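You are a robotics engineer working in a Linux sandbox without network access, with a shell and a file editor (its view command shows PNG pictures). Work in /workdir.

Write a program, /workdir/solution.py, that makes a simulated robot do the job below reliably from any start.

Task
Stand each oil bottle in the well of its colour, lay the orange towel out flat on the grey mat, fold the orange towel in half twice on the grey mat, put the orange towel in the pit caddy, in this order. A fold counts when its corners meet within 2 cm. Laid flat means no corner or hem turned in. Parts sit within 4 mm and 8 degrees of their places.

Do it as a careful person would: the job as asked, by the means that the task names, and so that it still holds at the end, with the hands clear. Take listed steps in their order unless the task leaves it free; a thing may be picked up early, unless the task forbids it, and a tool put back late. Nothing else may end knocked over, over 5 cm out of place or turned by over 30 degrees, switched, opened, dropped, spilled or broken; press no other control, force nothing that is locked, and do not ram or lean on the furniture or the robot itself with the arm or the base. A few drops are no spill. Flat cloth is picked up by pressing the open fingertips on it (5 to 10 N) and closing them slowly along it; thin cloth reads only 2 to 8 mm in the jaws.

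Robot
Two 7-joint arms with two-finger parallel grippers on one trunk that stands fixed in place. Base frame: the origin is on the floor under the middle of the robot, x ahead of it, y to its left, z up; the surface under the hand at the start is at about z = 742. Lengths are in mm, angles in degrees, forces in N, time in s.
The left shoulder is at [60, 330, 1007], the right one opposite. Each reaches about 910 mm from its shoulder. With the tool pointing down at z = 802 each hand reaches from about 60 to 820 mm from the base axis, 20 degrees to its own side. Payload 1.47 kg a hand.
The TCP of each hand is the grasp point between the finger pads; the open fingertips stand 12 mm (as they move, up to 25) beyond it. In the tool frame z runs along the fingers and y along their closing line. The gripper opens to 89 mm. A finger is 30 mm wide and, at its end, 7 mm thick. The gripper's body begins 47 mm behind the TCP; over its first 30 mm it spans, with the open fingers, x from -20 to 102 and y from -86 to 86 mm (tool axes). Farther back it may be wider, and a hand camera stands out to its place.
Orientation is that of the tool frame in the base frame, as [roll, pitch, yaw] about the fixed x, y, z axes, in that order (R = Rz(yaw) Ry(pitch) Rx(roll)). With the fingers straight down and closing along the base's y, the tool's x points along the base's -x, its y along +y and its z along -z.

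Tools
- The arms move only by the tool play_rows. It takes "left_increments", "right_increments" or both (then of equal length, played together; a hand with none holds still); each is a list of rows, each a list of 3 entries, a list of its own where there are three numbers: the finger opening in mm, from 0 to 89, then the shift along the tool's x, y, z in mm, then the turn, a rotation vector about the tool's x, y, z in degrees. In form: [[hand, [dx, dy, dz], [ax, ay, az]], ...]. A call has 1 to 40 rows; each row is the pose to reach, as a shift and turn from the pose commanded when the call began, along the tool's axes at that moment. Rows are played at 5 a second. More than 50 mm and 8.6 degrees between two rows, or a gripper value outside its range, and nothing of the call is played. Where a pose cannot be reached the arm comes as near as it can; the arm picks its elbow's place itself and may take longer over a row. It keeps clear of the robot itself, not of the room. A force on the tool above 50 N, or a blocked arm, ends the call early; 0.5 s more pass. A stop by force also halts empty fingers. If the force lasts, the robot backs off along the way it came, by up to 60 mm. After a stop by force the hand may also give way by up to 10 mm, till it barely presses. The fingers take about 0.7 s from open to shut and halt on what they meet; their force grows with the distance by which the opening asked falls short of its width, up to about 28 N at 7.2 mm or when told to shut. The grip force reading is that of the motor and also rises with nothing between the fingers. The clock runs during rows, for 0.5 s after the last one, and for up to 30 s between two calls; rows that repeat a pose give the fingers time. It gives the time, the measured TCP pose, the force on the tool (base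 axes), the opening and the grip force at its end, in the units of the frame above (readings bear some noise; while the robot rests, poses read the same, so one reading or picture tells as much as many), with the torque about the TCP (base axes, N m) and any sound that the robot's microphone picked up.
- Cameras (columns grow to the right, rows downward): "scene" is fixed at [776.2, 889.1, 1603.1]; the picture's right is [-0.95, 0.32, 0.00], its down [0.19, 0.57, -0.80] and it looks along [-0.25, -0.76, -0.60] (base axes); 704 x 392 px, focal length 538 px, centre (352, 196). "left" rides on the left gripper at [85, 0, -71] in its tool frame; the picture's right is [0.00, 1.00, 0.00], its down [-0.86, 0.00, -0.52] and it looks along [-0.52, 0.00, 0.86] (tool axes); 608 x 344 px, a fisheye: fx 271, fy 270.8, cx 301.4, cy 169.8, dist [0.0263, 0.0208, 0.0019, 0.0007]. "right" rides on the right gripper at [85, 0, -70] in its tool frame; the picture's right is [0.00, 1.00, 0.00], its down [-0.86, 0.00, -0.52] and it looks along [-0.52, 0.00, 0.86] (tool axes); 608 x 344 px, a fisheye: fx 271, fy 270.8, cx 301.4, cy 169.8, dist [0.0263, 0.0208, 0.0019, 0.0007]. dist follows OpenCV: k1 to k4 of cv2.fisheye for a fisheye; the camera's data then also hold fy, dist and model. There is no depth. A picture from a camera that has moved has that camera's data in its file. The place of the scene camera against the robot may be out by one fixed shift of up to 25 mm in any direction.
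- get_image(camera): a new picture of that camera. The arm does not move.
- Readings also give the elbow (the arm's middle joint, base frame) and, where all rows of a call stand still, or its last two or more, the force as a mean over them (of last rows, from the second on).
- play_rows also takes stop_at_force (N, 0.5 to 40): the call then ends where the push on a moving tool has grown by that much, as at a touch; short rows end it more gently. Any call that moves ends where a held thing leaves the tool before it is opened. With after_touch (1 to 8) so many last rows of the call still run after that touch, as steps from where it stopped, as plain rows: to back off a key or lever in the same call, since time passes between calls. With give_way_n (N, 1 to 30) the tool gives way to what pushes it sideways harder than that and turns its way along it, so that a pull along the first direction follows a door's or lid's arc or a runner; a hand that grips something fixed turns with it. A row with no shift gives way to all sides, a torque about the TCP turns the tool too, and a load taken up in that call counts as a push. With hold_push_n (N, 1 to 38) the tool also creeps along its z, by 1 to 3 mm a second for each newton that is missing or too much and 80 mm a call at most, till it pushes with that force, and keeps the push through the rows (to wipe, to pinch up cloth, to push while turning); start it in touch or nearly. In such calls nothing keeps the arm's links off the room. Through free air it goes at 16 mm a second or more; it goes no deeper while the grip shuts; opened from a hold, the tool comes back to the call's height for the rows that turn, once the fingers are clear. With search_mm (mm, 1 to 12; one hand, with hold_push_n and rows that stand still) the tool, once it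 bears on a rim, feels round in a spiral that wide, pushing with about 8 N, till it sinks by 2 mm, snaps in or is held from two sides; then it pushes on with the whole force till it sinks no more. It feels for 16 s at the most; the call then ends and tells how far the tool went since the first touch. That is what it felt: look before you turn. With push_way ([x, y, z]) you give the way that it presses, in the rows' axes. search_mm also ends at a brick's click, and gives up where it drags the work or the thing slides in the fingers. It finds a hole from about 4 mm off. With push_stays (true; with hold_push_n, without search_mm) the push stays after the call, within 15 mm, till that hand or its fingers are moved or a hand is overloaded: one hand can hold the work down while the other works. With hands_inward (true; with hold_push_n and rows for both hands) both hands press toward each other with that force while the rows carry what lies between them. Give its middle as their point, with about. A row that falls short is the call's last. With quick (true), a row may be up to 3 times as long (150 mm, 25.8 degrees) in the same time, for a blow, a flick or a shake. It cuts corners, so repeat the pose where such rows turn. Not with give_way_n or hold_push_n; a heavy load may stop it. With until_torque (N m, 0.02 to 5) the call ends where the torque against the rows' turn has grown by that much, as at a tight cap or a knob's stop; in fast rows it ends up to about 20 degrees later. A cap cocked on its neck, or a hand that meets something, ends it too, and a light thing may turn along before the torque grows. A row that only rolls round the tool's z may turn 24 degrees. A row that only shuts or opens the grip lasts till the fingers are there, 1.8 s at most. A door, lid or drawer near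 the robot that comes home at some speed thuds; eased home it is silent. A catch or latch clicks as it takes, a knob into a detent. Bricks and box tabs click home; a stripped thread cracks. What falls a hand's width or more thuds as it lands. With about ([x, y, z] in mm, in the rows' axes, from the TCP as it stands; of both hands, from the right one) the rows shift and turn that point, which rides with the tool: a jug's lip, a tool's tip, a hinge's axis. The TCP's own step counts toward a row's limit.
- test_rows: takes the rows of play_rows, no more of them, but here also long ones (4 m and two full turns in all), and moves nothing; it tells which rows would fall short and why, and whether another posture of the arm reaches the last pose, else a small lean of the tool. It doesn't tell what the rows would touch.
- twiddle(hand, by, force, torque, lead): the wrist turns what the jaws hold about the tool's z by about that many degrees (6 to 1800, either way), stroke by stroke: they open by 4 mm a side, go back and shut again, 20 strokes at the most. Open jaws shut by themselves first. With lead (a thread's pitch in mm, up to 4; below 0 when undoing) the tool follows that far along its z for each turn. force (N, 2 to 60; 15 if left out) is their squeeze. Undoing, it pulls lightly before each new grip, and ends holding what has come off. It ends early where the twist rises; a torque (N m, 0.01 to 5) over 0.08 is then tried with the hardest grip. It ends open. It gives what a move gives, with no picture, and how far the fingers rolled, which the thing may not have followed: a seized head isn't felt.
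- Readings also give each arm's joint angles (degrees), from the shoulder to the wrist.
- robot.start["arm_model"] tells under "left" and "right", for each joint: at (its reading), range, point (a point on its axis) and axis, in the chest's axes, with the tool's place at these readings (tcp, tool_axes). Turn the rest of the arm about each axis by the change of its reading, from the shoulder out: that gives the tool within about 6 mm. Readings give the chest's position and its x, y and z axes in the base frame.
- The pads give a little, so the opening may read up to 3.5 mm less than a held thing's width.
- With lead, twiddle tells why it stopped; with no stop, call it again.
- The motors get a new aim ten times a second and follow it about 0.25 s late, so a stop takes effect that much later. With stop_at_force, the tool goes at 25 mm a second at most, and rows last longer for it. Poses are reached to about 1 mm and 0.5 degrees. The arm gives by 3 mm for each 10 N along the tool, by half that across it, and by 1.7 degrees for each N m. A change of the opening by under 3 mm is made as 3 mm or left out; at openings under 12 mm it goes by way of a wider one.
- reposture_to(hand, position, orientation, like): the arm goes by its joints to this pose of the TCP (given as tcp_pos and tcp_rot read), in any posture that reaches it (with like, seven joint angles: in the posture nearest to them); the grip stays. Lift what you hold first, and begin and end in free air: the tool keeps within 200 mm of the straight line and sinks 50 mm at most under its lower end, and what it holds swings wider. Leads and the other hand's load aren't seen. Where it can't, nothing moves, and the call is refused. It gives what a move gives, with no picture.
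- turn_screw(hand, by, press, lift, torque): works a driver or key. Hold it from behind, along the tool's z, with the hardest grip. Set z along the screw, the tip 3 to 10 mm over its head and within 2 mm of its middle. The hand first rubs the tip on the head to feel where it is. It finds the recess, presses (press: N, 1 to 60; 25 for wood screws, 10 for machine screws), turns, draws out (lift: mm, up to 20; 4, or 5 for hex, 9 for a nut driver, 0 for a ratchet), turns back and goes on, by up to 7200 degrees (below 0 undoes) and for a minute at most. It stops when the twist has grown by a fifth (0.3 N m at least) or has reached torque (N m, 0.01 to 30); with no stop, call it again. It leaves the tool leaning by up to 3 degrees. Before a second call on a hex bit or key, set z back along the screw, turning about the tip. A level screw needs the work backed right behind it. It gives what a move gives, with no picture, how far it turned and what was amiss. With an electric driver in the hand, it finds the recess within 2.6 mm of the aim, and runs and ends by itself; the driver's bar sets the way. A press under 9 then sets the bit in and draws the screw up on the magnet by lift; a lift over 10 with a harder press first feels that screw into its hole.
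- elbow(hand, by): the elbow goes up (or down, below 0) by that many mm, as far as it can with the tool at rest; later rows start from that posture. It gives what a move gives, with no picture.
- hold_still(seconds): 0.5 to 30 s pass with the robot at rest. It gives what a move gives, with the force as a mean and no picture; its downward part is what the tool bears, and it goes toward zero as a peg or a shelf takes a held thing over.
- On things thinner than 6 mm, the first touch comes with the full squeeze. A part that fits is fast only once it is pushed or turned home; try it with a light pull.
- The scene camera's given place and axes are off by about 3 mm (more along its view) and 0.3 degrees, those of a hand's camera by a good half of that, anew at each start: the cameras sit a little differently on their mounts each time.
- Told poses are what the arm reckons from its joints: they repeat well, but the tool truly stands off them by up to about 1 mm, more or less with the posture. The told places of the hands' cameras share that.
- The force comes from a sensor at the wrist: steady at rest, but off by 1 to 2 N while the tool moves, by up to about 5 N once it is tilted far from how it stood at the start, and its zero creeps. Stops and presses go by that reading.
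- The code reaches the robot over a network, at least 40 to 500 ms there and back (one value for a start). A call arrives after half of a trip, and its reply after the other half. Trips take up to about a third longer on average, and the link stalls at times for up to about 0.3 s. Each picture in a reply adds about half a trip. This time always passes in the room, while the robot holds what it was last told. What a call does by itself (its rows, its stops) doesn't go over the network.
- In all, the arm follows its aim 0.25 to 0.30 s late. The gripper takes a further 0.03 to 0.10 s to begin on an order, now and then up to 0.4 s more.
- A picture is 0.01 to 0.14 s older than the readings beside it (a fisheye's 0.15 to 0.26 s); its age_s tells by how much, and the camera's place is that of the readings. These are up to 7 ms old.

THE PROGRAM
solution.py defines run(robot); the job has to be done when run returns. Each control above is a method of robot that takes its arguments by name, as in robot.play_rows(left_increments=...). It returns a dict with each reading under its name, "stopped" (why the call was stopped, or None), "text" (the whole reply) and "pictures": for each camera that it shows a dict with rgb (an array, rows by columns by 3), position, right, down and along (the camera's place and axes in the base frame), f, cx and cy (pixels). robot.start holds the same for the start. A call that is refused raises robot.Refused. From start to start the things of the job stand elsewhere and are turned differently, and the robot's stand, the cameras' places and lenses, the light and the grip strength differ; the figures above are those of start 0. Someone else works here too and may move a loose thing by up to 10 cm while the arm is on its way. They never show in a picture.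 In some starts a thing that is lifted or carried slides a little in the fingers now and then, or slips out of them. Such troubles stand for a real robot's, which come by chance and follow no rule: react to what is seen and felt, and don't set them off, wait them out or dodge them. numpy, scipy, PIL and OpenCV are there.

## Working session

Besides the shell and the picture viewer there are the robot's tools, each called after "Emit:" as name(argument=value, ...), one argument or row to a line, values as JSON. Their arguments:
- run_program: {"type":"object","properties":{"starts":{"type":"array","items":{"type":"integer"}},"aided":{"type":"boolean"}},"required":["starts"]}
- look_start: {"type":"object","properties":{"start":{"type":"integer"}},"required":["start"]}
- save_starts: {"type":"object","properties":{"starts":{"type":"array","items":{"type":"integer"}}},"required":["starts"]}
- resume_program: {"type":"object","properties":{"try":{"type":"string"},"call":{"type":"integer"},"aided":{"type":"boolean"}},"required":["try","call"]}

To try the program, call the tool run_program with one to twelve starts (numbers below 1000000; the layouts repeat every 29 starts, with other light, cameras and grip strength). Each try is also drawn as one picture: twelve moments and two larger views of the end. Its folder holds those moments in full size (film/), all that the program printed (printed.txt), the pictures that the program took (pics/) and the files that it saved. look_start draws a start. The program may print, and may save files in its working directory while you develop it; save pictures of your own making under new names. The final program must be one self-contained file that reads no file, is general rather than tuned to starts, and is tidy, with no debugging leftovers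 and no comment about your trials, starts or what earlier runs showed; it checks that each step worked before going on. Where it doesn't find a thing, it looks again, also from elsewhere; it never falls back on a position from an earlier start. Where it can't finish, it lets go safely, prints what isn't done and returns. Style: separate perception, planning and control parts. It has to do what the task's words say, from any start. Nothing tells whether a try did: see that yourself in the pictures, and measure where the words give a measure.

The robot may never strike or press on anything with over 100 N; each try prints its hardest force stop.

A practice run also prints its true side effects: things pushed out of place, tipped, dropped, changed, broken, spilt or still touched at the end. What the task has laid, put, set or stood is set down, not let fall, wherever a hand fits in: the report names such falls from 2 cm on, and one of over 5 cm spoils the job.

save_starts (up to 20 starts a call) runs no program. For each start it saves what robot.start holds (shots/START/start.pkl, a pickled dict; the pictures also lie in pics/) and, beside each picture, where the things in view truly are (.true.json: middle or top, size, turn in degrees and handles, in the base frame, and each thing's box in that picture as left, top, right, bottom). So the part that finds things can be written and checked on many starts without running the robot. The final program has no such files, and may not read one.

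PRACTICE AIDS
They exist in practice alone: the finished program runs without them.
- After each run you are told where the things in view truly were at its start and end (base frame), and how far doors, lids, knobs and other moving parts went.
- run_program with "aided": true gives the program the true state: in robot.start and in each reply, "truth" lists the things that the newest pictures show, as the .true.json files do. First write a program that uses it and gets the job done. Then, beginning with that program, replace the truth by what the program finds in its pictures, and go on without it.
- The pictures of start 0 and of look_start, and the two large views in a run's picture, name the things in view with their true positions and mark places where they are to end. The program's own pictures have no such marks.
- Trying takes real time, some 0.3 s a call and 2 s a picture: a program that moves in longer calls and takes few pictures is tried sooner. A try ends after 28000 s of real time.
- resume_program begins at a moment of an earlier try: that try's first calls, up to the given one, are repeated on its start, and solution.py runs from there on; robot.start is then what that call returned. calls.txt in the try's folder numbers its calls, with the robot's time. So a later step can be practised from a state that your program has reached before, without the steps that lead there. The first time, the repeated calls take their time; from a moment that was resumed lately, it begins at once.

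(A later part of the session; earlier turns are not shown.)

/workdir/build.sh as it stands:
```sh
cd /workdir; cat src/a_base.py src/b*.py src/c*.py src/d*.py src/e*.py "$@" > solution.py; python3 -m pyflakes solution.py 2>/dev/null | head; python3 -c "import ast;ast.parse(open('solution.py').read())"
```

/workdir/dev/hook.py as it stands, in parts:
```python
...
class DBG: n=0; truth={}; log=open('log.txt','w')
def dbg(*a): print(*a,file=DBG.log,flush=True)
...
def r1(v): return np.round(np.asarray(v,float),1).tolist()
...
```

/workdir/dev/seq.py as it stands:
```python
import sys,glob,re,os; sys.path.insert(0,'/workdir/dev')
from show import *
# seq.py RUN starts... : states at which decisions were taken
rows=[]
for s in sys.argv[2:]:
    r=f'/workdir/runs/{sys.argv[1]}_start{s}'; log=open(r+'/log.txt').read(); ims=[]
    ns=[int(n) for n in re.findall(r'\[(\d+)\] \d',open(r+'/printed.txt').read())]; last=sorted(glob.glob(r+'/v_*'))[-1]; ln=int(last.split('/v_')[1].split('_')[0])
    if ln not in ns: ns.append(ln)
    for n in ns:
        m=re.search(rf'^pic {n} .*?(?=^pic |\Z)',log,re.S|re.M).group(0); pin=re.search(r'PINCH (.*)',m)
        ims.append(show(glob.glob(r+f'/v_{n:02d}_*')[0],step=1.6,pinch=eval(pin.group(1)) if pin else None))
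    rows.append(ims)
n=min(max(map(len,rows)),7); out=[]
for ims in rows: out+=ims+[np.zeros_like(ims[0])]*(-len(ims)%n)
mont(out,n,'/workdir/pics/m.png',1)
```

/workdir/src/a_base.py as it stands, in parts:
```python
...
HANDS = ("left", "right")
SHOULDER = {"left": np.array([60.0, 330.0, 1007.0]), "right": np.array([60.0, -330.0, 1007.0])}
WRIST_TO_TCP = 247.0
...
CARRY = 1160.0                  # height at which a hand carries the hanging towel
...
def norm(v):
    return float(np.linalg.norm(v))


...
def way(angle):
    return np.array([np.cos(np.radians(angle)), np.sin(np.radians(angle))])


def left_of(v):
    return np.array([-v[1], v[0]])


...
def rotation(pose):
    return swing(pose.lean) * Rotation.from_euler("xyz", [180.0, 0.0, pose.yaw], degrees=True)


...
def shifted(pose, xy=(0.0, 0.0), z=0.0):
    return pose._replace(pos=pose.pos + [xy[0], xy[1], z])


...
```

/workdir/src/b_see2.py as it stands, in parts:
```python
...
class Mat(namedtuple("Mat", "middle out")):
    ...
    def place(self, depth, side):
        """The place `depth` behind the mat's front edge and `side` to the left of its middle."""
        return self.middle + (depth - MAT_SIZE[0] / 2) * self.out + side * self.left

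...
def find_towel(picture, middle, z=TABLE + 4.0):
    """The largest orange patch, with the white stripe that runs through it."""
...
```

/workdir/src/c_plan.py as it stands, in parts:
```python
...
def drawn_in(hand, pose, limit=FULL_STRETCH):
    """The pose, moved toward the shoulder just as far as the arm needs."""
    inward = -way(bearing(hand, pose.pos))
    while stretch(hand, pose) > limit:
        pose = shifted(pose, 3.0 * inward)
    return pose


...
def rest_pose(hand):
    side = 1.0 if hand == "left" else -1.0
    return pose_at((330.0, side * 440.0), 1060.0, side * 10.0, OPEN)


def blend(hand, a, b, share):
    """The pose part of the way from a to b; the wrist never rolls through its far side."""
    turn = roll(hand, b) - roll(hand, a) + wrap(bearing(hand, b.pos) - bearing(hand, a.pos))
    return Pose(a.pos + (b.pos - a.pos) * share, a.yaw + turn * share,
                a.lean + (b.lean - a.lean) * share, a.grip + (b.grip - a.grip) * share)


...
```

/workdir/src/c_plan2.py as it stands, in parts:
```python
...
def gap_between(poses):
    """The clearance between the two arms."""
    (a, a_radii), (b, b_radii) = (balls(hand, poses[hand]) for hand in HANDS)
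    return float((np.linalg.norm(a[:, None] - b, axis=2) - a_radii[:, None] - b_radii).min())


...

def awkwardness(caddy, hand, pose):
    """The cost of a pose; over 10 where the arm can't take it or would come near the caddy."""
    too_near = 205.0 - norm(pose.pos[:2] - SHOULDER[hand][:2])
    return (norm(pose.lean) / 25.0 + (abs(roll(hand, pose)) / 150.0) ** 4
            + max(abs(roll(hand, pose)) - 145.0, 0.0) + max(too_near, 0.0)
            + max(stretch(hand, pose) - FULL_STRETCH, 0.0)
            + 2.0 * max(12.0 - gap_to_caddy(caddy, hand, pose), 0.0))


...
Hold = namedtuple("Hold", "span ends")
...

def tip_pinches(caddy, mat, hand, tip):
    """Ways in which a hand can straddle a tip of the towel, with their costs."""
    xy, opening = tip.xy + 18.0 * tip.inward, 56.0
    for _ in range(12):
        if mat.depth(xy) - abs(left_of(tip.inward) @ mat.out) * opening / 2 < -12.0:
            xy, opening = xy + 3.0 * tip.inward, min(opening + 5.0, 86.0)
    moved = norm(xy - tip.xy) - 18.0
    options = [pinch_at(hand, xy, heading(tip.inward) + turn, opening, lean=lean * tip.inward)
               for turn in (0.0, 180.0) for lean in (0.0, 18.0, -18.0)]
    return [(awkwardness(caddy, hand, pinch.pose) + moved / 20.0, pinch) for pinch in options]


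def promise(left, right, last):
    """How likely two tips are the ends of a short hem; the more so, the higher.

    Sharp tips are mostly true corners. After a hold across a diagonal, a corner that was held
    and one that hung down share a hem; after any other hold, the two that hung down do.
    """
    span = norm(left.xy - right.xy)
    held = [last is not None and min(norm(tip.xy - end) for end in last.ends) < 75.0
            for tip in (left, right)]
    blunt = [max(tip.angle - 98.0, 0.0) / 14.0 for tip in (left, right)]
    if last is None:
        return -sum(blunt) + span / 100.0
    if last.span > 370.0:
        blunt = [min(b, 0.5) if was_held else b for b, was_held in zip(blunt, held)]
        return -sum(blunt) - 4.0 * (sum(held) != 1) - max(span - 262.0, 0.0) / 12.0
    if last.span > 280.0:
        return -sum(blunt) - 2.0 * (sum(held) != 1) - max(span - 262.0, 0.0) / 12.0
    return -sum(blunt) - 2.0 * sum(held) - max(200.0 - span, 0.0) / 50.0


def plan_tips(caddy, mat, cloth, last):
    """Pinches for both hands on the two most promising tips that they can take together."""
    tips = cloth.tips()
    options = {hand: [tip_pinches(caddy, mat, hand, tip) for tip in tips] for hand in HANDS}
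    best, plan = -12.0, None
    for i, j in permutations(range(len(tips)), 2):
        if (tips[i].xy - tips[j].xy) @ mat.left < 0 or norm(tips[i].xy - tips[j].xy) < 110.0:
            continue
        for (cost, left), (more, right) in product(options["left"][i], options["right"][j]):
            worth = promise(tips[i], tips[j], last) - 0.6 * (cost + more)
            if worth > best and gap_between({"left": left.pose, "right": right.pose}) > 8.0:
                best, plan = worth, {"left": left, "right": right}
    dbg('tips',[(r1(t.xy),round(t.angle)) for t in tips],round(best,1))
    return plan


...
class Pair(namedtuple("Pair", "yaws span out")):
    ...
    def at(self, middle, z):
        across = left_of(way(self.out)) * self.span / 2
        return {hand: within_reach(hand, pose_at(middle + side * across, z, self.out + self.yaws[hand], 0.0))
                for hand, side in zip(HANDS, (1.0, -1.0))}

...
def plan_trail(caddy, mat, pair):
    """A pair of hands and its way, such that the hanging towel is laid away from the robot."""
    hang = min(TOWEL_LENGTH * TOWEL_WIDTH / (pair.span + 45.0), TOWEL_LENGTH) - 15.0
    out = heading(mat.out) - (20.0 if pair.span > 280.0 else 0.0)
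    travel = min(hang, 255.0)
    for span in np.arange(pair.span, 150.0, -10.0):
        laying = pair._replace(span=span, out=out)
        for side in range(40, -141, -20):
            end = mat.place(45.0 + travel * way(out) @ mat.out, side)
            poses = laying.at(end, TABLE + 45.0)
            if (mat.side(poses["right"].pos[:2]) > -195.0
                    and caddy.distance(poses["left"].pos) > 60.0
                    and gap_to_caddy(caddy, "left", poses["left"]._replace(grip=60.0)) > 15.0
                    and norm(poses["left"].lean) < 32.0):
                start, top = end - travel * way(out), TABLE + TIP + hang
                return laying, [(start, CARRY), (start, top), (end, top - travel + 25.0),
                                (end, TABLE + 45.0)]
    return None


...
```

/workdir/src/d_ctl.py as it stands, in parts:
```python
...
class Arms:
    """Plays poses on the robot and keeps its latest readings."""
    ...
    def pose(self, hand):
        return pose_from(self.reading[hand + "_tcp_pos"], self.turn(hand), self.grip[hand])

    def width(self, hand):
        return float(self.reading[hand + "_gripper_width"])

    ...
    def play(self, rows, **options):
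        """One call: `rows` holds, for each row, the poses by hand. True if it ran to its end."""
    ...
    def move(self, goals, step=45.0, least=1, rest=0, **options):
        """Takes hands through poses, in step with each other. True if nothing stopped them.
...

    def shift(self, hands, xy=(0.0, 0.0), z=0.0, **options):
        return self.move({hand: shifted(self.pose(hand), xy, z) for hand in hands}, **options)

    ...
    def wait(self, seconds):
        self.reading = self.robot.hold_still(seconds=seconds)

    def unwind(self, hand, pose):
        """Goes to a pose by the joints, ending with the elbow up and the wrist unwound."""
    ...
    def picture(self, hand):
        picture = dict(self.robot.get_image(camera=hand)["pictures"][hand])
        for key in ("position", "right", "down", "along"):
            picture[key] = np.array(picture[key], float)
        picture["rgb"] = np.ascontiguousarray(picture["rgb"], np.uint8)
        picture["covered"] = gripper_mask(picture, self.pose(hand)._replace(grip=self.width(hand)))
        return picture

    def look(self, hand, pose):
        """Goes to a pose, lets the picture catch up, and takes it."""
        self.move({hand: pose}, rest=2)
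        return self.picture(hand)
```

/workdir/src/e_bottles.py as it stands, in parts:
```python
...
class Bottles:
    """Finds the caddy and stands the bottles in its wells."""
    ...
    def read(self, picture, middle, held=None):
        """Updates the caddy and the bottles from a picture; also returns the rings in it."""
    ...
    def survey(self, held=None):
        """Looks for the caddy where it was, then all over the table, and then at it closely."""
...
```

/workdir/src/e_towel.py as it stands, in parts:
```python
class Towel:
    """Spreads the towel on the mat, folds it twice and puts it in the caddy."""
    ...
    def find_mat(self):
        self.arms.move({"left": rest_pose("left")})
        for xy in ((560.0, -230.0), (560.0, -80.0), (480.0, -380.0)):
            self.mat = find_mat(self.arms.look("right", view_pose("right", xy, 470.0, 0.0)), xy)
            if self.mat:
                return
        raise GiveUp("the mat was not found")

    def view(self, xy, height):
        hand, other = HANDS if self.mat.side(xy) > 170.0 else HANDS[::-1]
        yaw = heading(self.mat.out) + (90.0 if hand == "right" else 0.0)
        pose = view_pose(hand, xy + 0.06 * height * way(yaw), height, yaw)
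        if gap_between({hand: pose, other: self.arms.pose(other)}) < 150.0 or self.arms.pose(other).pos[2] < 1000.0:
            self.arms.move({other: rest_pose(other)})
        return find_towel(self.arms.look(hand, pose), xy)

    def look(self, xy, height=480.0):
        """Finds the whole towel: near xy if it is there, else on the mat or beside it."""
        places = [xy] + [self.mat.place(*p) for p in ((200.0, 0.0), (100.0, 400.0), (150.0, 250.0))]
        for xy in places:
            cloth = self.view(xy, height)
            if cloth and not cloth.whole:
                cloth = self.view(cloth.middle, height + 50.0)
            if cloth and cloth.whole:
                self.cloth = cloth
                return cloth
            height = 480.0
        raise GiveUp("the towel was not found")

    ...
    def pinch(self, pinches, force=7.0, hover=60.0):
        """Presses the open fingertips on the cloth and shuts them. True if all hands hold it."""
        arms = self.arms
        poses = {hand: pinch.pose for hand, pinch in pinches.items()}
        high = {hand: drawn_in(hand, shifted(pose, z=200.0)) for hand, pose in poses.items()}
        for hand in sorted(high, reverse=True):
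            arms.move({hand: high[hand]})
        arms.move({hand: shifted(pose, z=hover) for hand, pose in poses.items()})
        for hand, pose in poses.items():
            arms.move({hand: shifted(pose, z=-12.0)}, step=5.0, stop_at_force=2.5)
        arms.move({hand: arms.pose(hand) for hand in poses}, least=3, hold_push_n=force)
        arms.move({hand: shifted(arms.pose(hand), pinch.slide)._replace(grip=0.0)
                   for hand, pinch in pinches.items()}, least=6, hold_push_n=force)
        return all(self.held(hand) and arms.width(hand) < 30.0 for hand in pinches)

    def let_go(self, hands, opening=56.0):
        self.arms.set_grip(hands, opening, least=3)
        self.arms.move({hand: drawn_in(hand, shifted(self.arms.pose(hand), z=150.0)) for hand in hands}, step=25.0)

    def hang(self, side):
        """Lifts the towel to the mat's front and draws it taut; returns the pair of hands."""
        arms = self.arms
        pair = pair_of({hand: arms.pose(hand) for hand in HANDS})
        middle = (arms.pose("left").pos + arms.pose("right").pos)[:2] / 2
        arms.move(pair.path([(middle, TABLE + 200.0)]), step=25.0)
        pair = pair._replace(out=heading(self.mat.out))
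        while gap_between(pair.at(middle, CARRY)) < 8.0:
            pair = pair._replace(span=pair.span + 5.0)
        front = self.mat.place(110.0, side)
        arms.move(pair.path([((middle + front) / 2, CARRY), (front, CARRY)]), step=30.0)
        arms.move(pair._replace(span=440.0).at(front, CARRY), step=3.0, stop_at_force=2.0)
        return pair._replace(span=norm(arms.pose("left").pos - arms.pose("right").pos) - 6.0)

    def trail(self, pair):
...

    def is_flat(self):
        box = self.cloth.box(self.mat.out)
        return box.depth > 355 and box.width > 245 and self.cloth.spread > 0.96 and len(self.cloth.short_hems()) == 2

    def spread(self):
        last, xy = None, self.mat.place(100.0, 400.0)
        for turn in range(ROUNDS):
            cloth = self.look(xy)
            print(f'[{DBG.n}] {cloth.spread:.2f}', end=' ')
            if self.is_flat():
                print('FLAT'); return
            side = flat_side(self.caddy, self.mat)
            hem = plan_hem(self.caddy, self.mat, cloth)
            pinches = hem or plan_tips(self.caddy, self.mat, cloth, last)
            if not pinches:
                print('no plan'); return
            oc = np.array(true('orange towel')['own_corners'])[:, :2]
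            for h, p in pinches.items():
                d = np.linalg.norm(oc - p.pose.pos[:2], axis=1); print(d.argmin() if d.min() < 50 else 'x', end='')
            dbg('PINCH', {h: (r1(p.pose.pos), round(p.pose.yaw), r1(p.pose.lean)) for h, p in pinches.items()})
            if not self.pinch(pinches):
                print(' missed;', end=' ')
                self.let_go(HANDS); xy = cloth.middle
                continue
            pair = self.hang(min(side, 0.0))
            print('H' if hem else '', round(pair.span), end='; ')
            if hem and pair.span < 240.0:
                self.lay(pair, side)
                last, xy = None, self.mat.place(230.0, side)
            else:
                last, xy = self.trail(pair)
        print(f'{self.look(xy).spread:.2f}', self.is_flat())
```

```bash
cd /workdir && python3 - <<'EOF'
s=open('src/c_plan2.py').read()
s=s.replace('''def awkwardness(''','''def plan_travel(now, goals):
    """Legs that take the hands to their goals through free air without meeting each other."""
    def least_gap(legs):
        poses, gaps = dict(now), []
        for leg in legs:
            gaps += [gap_between({h: blend(h, poses[h], leg.get(h, poses[h]), share) for h in HANDS})
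                     for share in np.linspace(0.1, 1.0, 10)]
            poses.update(leg)
        return min(gaps)

    ends = {**now, **goals}
    singly = [[{hand: goals[hand]} for hand in order if hand in goals] for order in (HANDS, HANDS[::-1])]
    aside = [[{a: rest_pose(a)}, {b: ends[b]}] + ([{a: goals[a]}] if a in goals else [])
             for a, b in (HANDS, HANDS[::-1]) if b in goals]
    apart = [[{hand: rest_pose(hand) for hand in HANDS}, goals]]
    options = [[goals]] + singly + aside + apart
    wanted = min(40.0, gap_between(now) - 1.0, gap_between(ends) - 1.0 if len(goals) == 2 else 40.0)
    return next((legs for legs in options if least_gap(legs) >= wanted), None) or max(options, key=least_gap)


def awkwardness(''')
s=s.replace('''    too_near = 205.0 - norm(pose.pos[:2] - SHOULDER[hand][:2])
''','''    wrist = pose.pos - rotation(pose).apply([0.0, 0.0, WRIST_TO_TCP])
    too_near = 215.0 - norm(wrist[:2] - SHOULDER[hand][:2])
''').replace("+ max(too_near, 0.0)","+ max(too_near, 0.0) + max(too_near / 60.0 + 1.0, 0.0)")
a=s.index("    if last.span > 370.0:"); b=s.index("    return -sum(blunt) - 2.0 * sum(held) -")
s=s[:a]+'''    if last.span > 300.0:
        blunt = [min(b, 0.5) if was_held else b for b, was_held in zip(blunt, held)]
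        return -sum(blunt) - 4.0 * (sum(held) != 1) - np.clip((span - 262.0) / 12.0, 0.0, 1.5)
'''+s[b:]
s=s.replace("def tip_pinches(caddy, mat, hand, tip):","def tip_pinches(caddy, mat, hand, tip, inset):").replace("tip.xy + 18.0 * tip.inward, 56.0","tip.xy + inset * tip.inward, 38.0 + inset").replace("norm(xy - tip.xy) - 18.0","norm(xy - tip.xy) - inset")
s=s.replace("def plan_tips(caddy, mat, cloth, last):","def plan_tips(caddy, mat, cloth, last, inset):").replace("tip_pinches(caddy, mat, hand, tip) for","tip_pinches(caddy, mat, hand, tip, inset) for")
s=s.replace("np.arange(pair.span, 150.0, -10.0)","np.arange(pair.span, min(pair.span - 1.0, 180.0), -10.0)")
open('src/c_plan2.py','w').write(s)

s=open('src/d_ctl.py').read()
s=s.replace('''    def shift(self''','''    def travel(self, goals, rest=0):
        """Takes hands to poses through free air, each keeping out of the other's way."""
        legs = plan_travel({hand: self.pose(hand) for hand in HANDS}, goals)
        return all([self.move(leg, rest=rest if leg is legs[-1] else 0) for leg in legs])

    def shift(self''').replace("        self.move({hand: pose}, rest=2)\n        return self.picture","        self.travel({hand: pose}, rest=2)\n        return self.picture")
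open('src/d_ctl.py','w').write(s)

s=open('src/e_towel.py').read()
a=s.index("        if gap_between({hand: pose, other"); b=s.index("    def look(self")
s=s[:a]+'''        self.arms.travel({hand: pose, other: rest_pose(other)}, rest=2)
        return find_towel(self.arms.picture(hand), xy)

'''+s[b:]
s=s.replace('''        high = {hand: drawn_in(hand, shifted(pose, z=200.0)) for hand, pose in poses.items()}
        for hand in sorted(high, reverse=True):
            arms.move({hand: high[hand]})
''','''        arms.travel({hand: drawn_in(hand, shifted(pose, z=200.0)) for hand, pose in poses.items()})
''')
s=s.replace('''        arms.move({hand: shifted(arms.pose(hand), pinch.slide)._replace(grip=0.0)
                   for hand, pinch in pinches.items()}, least=6, hold_push_n=force)
''','''        shut = {hand: shifted(arms.pose(hand), pinch.slide)._replace(grip=0.0)
                for hand, pinch in pinches.items()}
        for _ in range(4):
            if arms.move(shut, least=6, hold_push_n=force):
                break
            arms.grip.update({hand: arms.width(hand) for hand in shut})
''')
s=s.replace('''        return pair._replace(span=norm(arms.pose("left").pos - arms.pose("right").pos) - 6.0)
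''','''        pair = pair._replace(span=norm(arms.pose("left").pos - arms.pose("right").pos) - 6.0)
        if SHAKE:
            slack = pair._replace(span=pair.span - 15.0)
            arms.move(slack.at(front, CARRY), rest=2); arms.picture('right')
            for k in SHAKE:
                arms.play([slack.at(front + d * self.mat.out, CARRY + z) for d, z in k], quick=True)
                arms.wait(1.0); arms.picture('right')
        return pair
''')
a=s.index("    def is_flat("); b=s.index("            print(f'[{DBG.n}]")
s=s[:a]+'''    def is_flat(self):
        box = self.cloth.box(self.mat.out)
        corners = [box.middle + a * box.depth / 2 * box.out + b * box.width / 2 * left_of(box.out)
                   for a in (-1, 1) for b in (-1, 1)]
        gaps = [np.linalg.norm(self.cloth.outline - corner, axis=1).min() for corner in corners]
        dbg('flat?', round(box.depth), round(box.width), round(self.cloth.spread, 3), r1(gaps))
        return box.depth > 360 and box.width > 245 and self.cloth.spread > 0.96 and max(gaps) < 16

    def spread(self):
        last, xy, inset = None, self.mat.place(100.0, 400.0), 18.0
        for turn in range(ROUNDS):
            cloth = self.look(xy)
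'''+s[b:]
s=s.replace("cloth, last)\n","cloth, last, inset)\n").replace("self.let_go(HANDS); xy = cloth.middle","self.let_go(HANDS); xy = cloth.middle; inset += 8.0")
s=s.replace("            pair = self.hang(min","            inset = 18.0; print('(%.0f,%.0f)' % tuple(self.arms.width(h) for h in HANDS), end='')\n            pair = self.hang(min")
s=s.replace("last, xy = None, self.mat.place(230.0, side)","xy = self.mat.place(230.0, side)\n                last = Hold(pair.span, [self.mat.place(420.0, side + s) for s in (-128.0, 128.0)])")
open('src/e_towel.py','w').write(s)
EOF
cat > dev/e34.py <<'EOF'
ROUNDS=6
SHAKE=[[(60,0),(-60,0)]*4+[(0,0)], [(0,60),(0,-60)]*4+[(0,0)], [(50,0),(50,0),(-50,0),(-50,0)]*2+[(0,0)]]
def run(robot):
    A=Arms(robot)
    A.unwind('right',rest_pose('right')); A.unwind('left',rest_pose('left'))
    B=Bottles(A); B.survey()
    T=Towel(A,B.caddy); T.find_mat(); T.spread()
EOF
sh build.sh dev/e34.py dev/hook.py
```

```text
(no output)
```

Emit:
run_program(
  starts=[2,10,13,20],
  aided=true,
)

```text
start 2: the program ran to its end; ended at 319 s after 145 calls; force stops 0; side effects: none; picture: runs/032_start2/film.png
truly, at the start (base frame, mm): pit caddy middle [576.0, 67.0, 761.0], turned 158.0 degrees; green capped oil middle [543.0, 136.0, 792.0], turned 158.0 degrees; yellow capped oil middle [647.0, 95.0, 793.0], turned 158.0 degrees; red capped oil middle [550.0, 79.0, 793.0], turned 158.0 degrees; blue capped oil middle [595.0, 116.0, 792.0], turned 158.0 degrees; purple capped oil middle [602.0, 59.0, 793.0], turned 158.0 degrees; orange towel middle [279.0, 206.0, 760.0], its own corners [[289.0, 156.0, 743.0], [356.0, 271.0, 748.0], [294.0, 303.0, 757.0], [359.0, 97.0, 743.0]], 28% lying open; grey mat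 top [465.0, -205.0, 741.0], turned 90.0 degrees; pit caddy top [568.0, 48.0, 745.0], turned -22.0 degrees; red tape gun middle [624.0, 352.0, 769.0], turned 10.0 degrees; brown spares carton right bottom flap middle [499.0, 515.0, 744.0], turned to -0.0 degrees (shut 90.0, open 0.0); brown spares carton right wall middle [582.0, 515.0, 744.0], turned to 2.0 degrees (shut 90.0, open 0.0); brown spares carton back bottom flap middle [495.0, 545.0, 751.0], turned to 0.0 degrees (shut 90.0, open 0.0); brown spares carton back wall middle [582.0, 545.0, 751.0], turned to 178.0 degrees (shut 90.0, open 0.0)
truly, at the end (base frame, mm): pit caddy middle [576.0, 67.0, 761.0], turned 158.0 degrees; green capped oil middle [543.0, 136.0, 792.0], turned 158.0 degrees; yellow capped oil middle [647.0, 95.0, 793.0], turned 158.0 degrees; red capped oil middle [550.0, 79.0, 793.0], turned 158.0 degrees; blue capped oil middle [595.0, 116.0, 792.0], turned 158.0 degrees; purple capped oil middle [602.0, 59.0, 793.0], turned 158.0 degrees; orange towel middle [443.0, -253.0, 745.0], its own corners [[254.0, -372.0, 744.0], [257.0, -131.0, 744.0], [630.0, -123.0, 745.0], [625.0, -379.0, 744.0]], 99% lying open; grey mat top [465.0, -205.0, 741.0], turned 90.0 degrees; pit caddy top [568.0, 48.0, 745.0], turned -22.0 degrees; brown spares carton right bottom flap middle [499.0, 515.0, 744.0], turned to -0.0 degrees (shut 90.0, open 0.0); brown spares carton back bottom flap middle [495.0, 545.0, 751.0], turned to 0.0 degrees (shut 90.0, open 0.0); brown spares carton right wall middle [582.0, 515.0, 744.0], turned to 2.0 degrees (shut 90.0, open 0.0); brown spares carton back wall middle [582.0, 545.0, 751.0], turned to 178.0 degrees (shut 90.0, open 0.0); brown spares carton front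 bottom flap middle [495.0, 685.0, 742.0], turned to 0.0 degrees (shut 90.0, open 0.0); red tape gun middle [624.0, 352.0, 769.0], turned 10.0 degrees; brown spares carton left bottom flap middle [499.0, 715.0, 748.0], turned to 0.0 degrees (shut 90.0, open 0.0)
truly, parts that move: brown spares carton right bottom flap turns from 90 (shut) to 0 (open) degrees: -0 at the start, -0 to -0 on the way, -0 at the end; brown spares carton right wall turns from 90 (shut) to 0 (open) degrees: 2 at the start, 2 to 2 on the way, 2 at the end; brown spares carton back bottom flap turns from 90 (shut) to 0 (open) degrees: 0 at the start, 0 to 0 on the way, 0 at the end; brown spares carton back wall turns from 90 (shut) to 0 (open) degrees: 178 at the start, 178 to 178 on the way, 178 at the end; brown spares carton front bottom flap turns from 90 (shut) to 0 (open) degrees: 0 at the start, 0 to 0 on the way, 0 at the end; brown spares carton left bottom flap turns from 90 (shut) to 0 (open) degrees: 0 at the start, 0 to 0 on the way, 0 at the end; brown spares carton right top flap turns from 90 (shut) to 0 (open) degrees: -0 at the start, -0 to -0 on the way, -0 at the end; brown spares carton back top flap turns from 90 (shut) to 0 (open) degrees: 0 at the start, 0 to 0 on the way, 0 at the end
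[4] 0.27 13(6,4) 387; [9] 0.40 23(7,3) 171; [14] 0.55 10(4,4) 201; [19] 0.79 23(5,9) 222; [25] 0.77 10(6,6)H 194; [31] 1.00 FLAT

start 10: the program ran to its end; ended at 470 s after 173 calls; force stops 1, the hardest at 60 N; side effects: none; picture: runs/032_start10/film.png
truly, at the start (base frame, mm): pit caddy middle [575.0, 100.0, 761.0], turned 179.0 degrees; green capped oil middle [520.0, 154.0, 792.0], turned 179.0 degrees; yellow capped oil middle [632.0, 151.0, 792.0], turned 179.0 degrees; red capped oil middle [547.0, 103.0, 792.0], turned 179.0 degrees; blue capped oil middle [576.0, 152.0, 792.0], turned 179.0 degrees; purple capped oil middle [603.0, 102.0, 792.0], turned 179.0 degrees; orange towel middle [346.0, 224.0, 760.0], its own corners [[354.0, 209.0, 743.0], [449.0, 251.0, 744.0], [270.0, 304.0, 748.0], [353.0, 107.0, 782.0]], 27% lying open; grey mat top [515.0, -205.0, 741.0], turned 90.0 degrees; pit caddy top [574.0, 80.0, 745.0], turned -1.0 degrees; red tape gun middle [674.0, 352.0, 769.0], turned 10.0 degrees
truly, at the end (base frame, mm): pit caddy middle [575.0, 100.0, 761.0], turned 179.0 degrees; green capped oil middle [520.0, 154.0, 792.0], turned 179.0 degrees; yellow capped oil middle [632.0, 151.0, 792.0], turned 179.0 degrees; red capped oil middle [547.0, 103.0, 792.0], turned 179.0 degrees; blue capped oil middle [576.0, 152.0, 792.0], turned 179.0 degrees; purple capped oil middle [603.0, 102.0, 792.0], turned 179.0 degrees; orange towel middle [508.0, -244.0, 754.0], its own corners [[480.0, -228.0, 744.0], [644.0, -144.0, 781.0], [445.0, -285.0, 744.0], [492.0, -425.0, 744.0]], 45% lying open; grey mat top [515.0, -205.0, 741.0], turned 90.0 degrees; pit caddy top [574.0, 80.0, 745.0], turned -1.0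 degrees; brown spares carton back bottom flap middle [545.0, 545.0, 751.0], turned to 0.0 degrees (shut 90.0, open 0.0); brown spares carton right bottom flap middle [549.0, 515.0, 744.0], turned to -0.0 degrees (shut 90.0, open 0.0); brown spares carton right wall middle [632.0, 515.0, 744.0], turned to 2.0 degrees (shut 90.0, open 0.0); brown spares carton back wall middle [632.0, 545.0, 751.0], turned to 178.0 degrees (shut 90.0, open 0.0)
truly, parts that move: brown spares carton back bottom flap turns from 90 (shut) to 0 (open) degrees: 0 at the start, 0 to 0 on the way, 0 at the end; brown spares carton right bottom flap turns from 90 (shut) to 0 (open) degrees: -0 at the start, -0 to -0 on the way, -0 at the end; brown spares carton right wall turns from 90 (shut) to 0 (open) degrees: 2 at the start, 2 to 2 on the way, 2 at the end; brown spares carton back wall turns from 90 (shut) to 0 (open) degrees: 178 at the start, 178 to 178 on the way, 178 at the end
[4] 0.26 23(10,7) 187; [9] 0.35 x0(8,4) 434; [14] 0.35 10(12,6) 155; [19] 0.53 x3(6,4) 145; [24] 0.53 0x(5,8) 258; [30] 0.55 x3(6,7) 319; 0.44 False

start 13: the program ran to its end; ended at 370 s after 141 calls; force stops 3, the hardest at 73 N; side effects: none; picture: runs/032_start13/film.png
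truly, at the start (base frame, mm): pit caddy middle [679.0, 99.0, 761.0], turned -176.0 degrees; green capped oil middle [620.0, 148.0, 792.0], turned -176.0 degrees; yellow capped oil middle [731.0, 155.0, 792.0], turned -176.0 degrees; red capped oil middle [651.0, 100.0, 793.0], turned -176.0 degrees; blue capped oil middle [676.0, 151.0, 792.0], turned -176.0 degrees; purple capped oil middle [707.0, 104.0, 792.0], turned -176.0 degrees; orange towel middle [420.0, 191.0, 763.0], its own corners [[433.0, 185.0, 743.0], [510.0, 250.0, 752.0], [355.0, 242.0, 788.0], [482.0, 80.0, 743.0]], 27% lying open; grey mat top [615.0, -205.0, 741.0], turned 90.0 degrees; pit caddy top [681.0, 79.0, 745.0], turned 4.0 degrees; brown spares carton right bottom flap middle [649.0, 515.0, 744.0], turned to -0.0 degrees (shut 90.0, open 0.0); brown spares carton back bottom flap middle [645.0, 545.0, 751.0], turned to 0.0 degrees (shut 90.0, open 0.0); red tape gun middle [774.0, 352.0, 769.0], turned 10.0 degrees; brown spares carton right wall middle [732.0, 515.0, 744.0], turned to 2.0 degrees (shut 90.0, open 0.0); brown spares carton back wall middle [732.0, 545.0, 751.0], turned to 178.0 degrees (shut 90.0, open 0.0)
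truly, at the end (base frame, mm): pit caddy middle [679.0, 99.0, 761.0], turned -176.0 degrees; green capped oil middle [620.0, 148.0, 792.0], turned -176.0 degrees; yellow capped oil middle [731.0, 155.0, 792.0], turned -176.0 degrees; red capped oil middle [651.0, 100.0, 793.0], turned -176.0 degrees; blue capped oil middle [676.0, 151.0, 792.0], turned -176.0 degrees; purple capped oil middle [707.0, 104.0, 792.0], turned -176.0 degrees; orange towel middle [636.0, -202.0, 747.0], its own corners [[458.0, -306.0, 744.0], [505.0, -55.0, 750.0], [645.0, -94.0, 750.0], [650.0, -332.0, 761.0]], 72% lying open; grey mat top [615.0, -205.0, 741.0], turned 90.0 degrees; pit caddy top [681.0, 79.0, 745.0], turned 4.0 degrees
truly, parts that move: brown spares carton right bottom flap turns from 90 (shut) to 0 (open) degrees: -0 at the start, -0 to -0 on the way, -0 at the end; brown spares carton back bottom flap turns from 90 (shut) to 0 (open) degrees: 0 at the start, 0 to 0 on the way, 0 at the end; brown spares carton right wall turns from 90 (shut) to 0 (open) degrees: 2 at the start, 2 to 2 on the way, 2 at the end; brown spares carton back wall turns from 90 (shut) to 0 (open) degrees: 178 at the start, 178 to 178 on the way, 178 at the end
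[4] 0.26 23(18,4) 182; [9] 0.25 0x(5,11) 133; [14] 0.25 03(5,4) 316; [19] 0.95 23 missed; [21] 0.96 23 missed; [23] 0.97 23(5,6) 184; 0.72 False

start 20: the program ran to its end; ended at 209 s after 93 calls; force stops 0; side effects: none; picture: runs/032_start20/film.png
truly, at the start (base frame, mm): pit caddy middle [588.0, 262.0, 760.0], turned -90.0 degrees; green capped oil middle [536.0, 206.0, 791.0], turned -90.0 degrees; yellow capped oil middle [536.0, 318.0, 791.0], turned -90.0 degrees; red capped oil middle [586.0, 234.0, 791.0], turned -90.0 degrees; blue capped oil middle [536.0, 262.0, 791.0], turned -90.0 degrees; purple capped oil middle [586.0, 290.0, 791.0], turned -90.0 degrees; orange towel middle [258.0, 333.0, 761.0], its own corners [[263.0, 304.0, 743.0], [362.0, 354.0, 746.0], [317.0, 398.0, 755.0], [260.0, 205.0, 771.0]], 29% lying open; grey mat top [465.0, -105.0, 741.0], turned 90.0 degrees; pit caddy top [608.0, 262.0, 744.0], turned 90.0 degrees; brown spares carton right bottom flap middle [500.0, 615.0, 744.0], turned to -0.0 degrees (shut 90.0, open 0.0); brown spares carton back bottom flap middle [496.0, 645.0, 751.0], turned to 0.0 degrees (shut 90.0, open 0.0); red tape gun middle [624.0, 452.0, 769.0], turned 10.0 degrees; brown spares carton right wall middle [582.0, 615.0, 744.0], turned to 2.0 degrees (shut 90.0, open 0.0); brown spares carton back wall middle [582.0, 645.0, 751.0], turned to 178.0 degrees (shut 90.0, open 0.0)
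truly, at the end (base frame, mm): pit caddy middle [588.0, 262.0, 760.0], turned -90.0 degrees; green capped oil middle [536.0, 206.0, 791.0], turned -90.0 degrees; yellow capped oil middle [536.0, 318.0, 791.0], turned -90.0 degrees; red capped oil middle [586.0, 234.0, 791.0], turned -90.0 degrees; blue capped oil middle [536.0, 262.0, 791.0], turned -90.0 degrees; purple capped oil middle [586.0, 290.0, 791.0], turned -90.0 degrees; orange towel middle [438.0, -30.0, 745.0], its own corners [[253.0, -153.0, 744.0], [252.0, 90.0, 744.0], [627.0, 97.0, 744.0], [611.0, -159.0, 747.0]], 98% lying open; grey mat top [465.0, -105.0, 741.0], turned 90.0 degrees; pit caddy top [608.0, 262.0, 744.0], turned 90.0 degrees; brown spares carton right bottom flap middle [500.0, 615.0, 744.0], turned to -0.0 degrees (shut 90.0, open 0.0); brown spares carton back bottom flap middle [496.0, 645.0, 751.0], turned to 0.0 degrees (shut 90.0, open 0.0); red tape gun middle [624.0, 452.0, 769.0], turned 10.0 degrees; brown spares carton right wall middle [582.0, 615.0, 744.0], turned to 2.0 degrees (shut 90.0, open 0.0); brown spares carton back wall middle [582.0, 645.0, 751.0], turned to 178.0 degrees (shut 90.0, open 0.0)
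truly, parts that move: brown spares carton right bottom flap turns from 90 (shut) to 0 (open) degrees: -0 at the start, -0 to -0 on the way, -0 at the end; brown spares carton back bottom flap turns from 90 (shut) to 0 (open) degrees: 0 at the start, 0 to 0 on the way, 0 at the end; brown spares carton right wall turns from 90 (shut) to 0 (open) degrees: 2 at the start, 2 to 2 on the way, 2 at the end; brown spares carton back wall turns from 90 (shut) to 0 (open) degrees: 178 at the start, 178 to 178 on the way, 178 at the end; brown spares carton right top flap turns from 90 (shut) to 0 (open) degrees: -0 at the start, -0 to -0 on the way, -0 at the end; brown spares carton back top flap turns from 90 (shut) to 0 (open) degrees: 0 at the start, 0 to 0 on the way, 0 at the end
[5] 0.27 13(6,5) 361; [10] 0.36 23(6,7) 212; [15] 0.72 10(4,6)H 193; [21] 0.99 FLAT
```

```bash
cd /workdir && for s in 10 13; do echo "== $s"; grep -B2 "limit at\|blocked" runs/032_start$s/log.txt | cut -c1-300; grep -h '!!' runs/032_start$s/log.txt | head -8; done; python3 - <<'EOF'
import re
for s in (2,10,13,20):
    log=open(f'/workdir/runs/032_start{s}/log.txt').read(); out=[]
    for m in re.finditer(r'^pic (\d+) \w+ (\[\[.*\]\]) ',log,re.M):
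        c=eval(m.group(2)); z=[q[2] for q in c]
        out.append('/'.join(str(round((v-742)/10)) for v in z) if max(z)>900 else '\n')
    print(s,re.sub(r'(\n )+','\n ','  '.join(out).replace('\n  ','\n ')))
EOF
python3 dev/seq.py 032 2 10 13 20
```

```text
== 10
   . 108.7 play l6 [500.4, -105.1, 770.0] F[-2.5, -1.2, 7.6] w7.6/18.5 q[-98, -58, 127, 87, 51, 61, 116] r6 [437.2, -228.8, 768.9] F[1.3, 0.5, 6.9] w4.4/28.5 q[-2, 9, 16, 146, -5, 26, -1] {'hold_push_n': 7.0}  
   . 111.0 play l7 [498.8, -105.5, 936.3] F[-1.7, -2.4, -0.3] w7.6/18.3 q[-96, -47, 118, 78, 41, 79, 122] r7 [435.6, -228.3, 938.7] F[2.2, 1.8, 0.1] w4.4/27.8 q[-2, -14, 16, 136, 4, 58, -8]   
   . 119.4 play l40 [434.0, -112.8, 1170.7] F[1.7, 1.7, -0.4] w6.8/16.0 q[-109, -26, 138, 56, 28, 99, -31] r40 [390.3, -259.6, 1160.2] F[0.5, 0.2, -1.2] w0.0/22.6 q[2, -32, 4, 117, 9, 87, -44]  stopped in row 38 (left hand): the force on the tool passed its limit at 60 N (the readings are from after
   !! off right [4.6, 5.2, 4.6] 0.4 stretch 461 roll 73
   !! off left [14.6, -1.5, 6.1] 2.8 stretch 369 roll -12
== 13
   !! off left [-5.4, -6.5, -16.1] 6.6 stretch 624 roll 29
   !! off right [1.4, -8.8, -11.8] 3.4 stretch 620 roll -22
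   . 117.0 play l17 [597.9, -110.2, 974.9] F[-0.8, -0.8, -5.2] w5.3/21.2 q[15, 40, 39, 72, -32, 63, 26] r17 [723.8, -169.4, 979.2] F[3.2, -0.1, -2.8] w10.4/27.9 q[0, 44, 23, 56, -11, 78, 45]  stopped in row 5 (right hand): the force on the tool passed its limit at 73 N (the readings are from after t
--
   !! off right [-0.4, -8.2, -1.2] 3.1 stretch 531 roll -99
pic 10 right [[493, -130, 1158], [518, -218, 1087], [479, -171, 967], [450, -210, 903]] 0.12
   . 122.5 play l9 [445.9, -145.4, 1185.9] F[-2.6, 1.0, 5.8] w4.8/21.1 q[16, 26, 54, 60, -24, 86, -30] r9 [452.8, -276.5, 1177.8] F[1.3, 3.4, 2.0] w9.5/26.3 q[-11, -18, 12, 101, 9, 90, 91] {'quick': True} stopped in row 4 (right hand): the force on the tool passed its limit at 54 N (the readings are
--
   . 133.3 hold {'seconds': 1.0}  
pic 13 right [[489, -132, 1157], [512, -225, 1079], [467, -181, 959], [452, -231, 895]] 0.12
   . 134.8 play l7 [439.6, -116.3, 1174.8] F[1.6, -0.4, -3.5] w4.8/20.4 q[17, 26, 51, 58, -20, 94, -33] r7 [444.8, -256.3, 1158.0] F[1.8, -0.6, -3.6] w9.5/26.6 q[-8, -16, 13, 102, 9, 93, 95]  stopped in row 4 (left hand): the force on the tool passed its limit at 53 N (the readings are from after th
   !! off left [-5.4, -6.5, -16.1] 6.6 stretch 624 roll 29
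   !! off right [1.4, -8.8, -11.8] 3.4 stretch 620 roll -22
   !! off left [10.3, 6.2, 5.7] 4.0 stretch 617 roll -46
   !! off right [-0.4, -8.2, -1.2] 3.1 stretch 531 roll -99
   !! off left [8.4, 3.7, 13.7] 2.3 stretch 620 roll -59
   !! off right [6.0, -11.3, 7.3] 1.4 stretch 542 roll -99
   !! off right [-4.4, 15.3, -2.0] 1.8 stretch 534 roll 74
   !! off left [-10.1, -10.5, 20.5] 2.2 stretch 369 roll -12
2 
 26/41/25/40  26/41/24/40  27/41/24/40  27/41/24/41  
 7/9/40/42  7/8/40/42  6/7/40/41  6/7/40/42  
 41/40/5/8  41/40/4/8  42/39/4/8  42/40/5/8  
 11/6/42/39  11/6/42/39  10/6/41/39  11/6/42/40  
 39/39/7/8  39/39/6/7  39/39/6/7  39/39/6/8  
 

10 
 10/20/42/36  10/20/42/36  10/20/42/36  11/20/42/37  
 27/38/6/0  26/38/5/0  26/39/6/1  26/38/6/0  
 40/37/7/8  40/37/7/8  40/37/7/7  40/37/6/8  
 4/4/35/41  4/5/36/41  4/5/36/41  4/5/35/41  
 42/18/20/38  42/18/19/38  42/18/19/38  42/18/19/38  
 23/39/21/40  23/39/22/40  22/39/22/40  23/40/22/40  

13 
 14/30/39/40  14/29/39/40  14/30/39/40  14/30/39/40  
 42/34/22/16  42/35/23/17  42/34/22/15  42/34/22/15  
 41/21/17/40  41/21/17/40  41/20/17/40  41/21/17/40  
 7/10/38/42  7/11/38/42  7/10/38/42  7/10/38/42  
 

20 
 26/40/39/44  26/40/36/44  26/40/35/45  26/40/35/45  
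 6/8/40/42  6/8/40/42  5/8/40/42  6/8/40/42  
 39/39/7/7  39/39/6/7  39/39/7/7  39/39/7/8  
 
```

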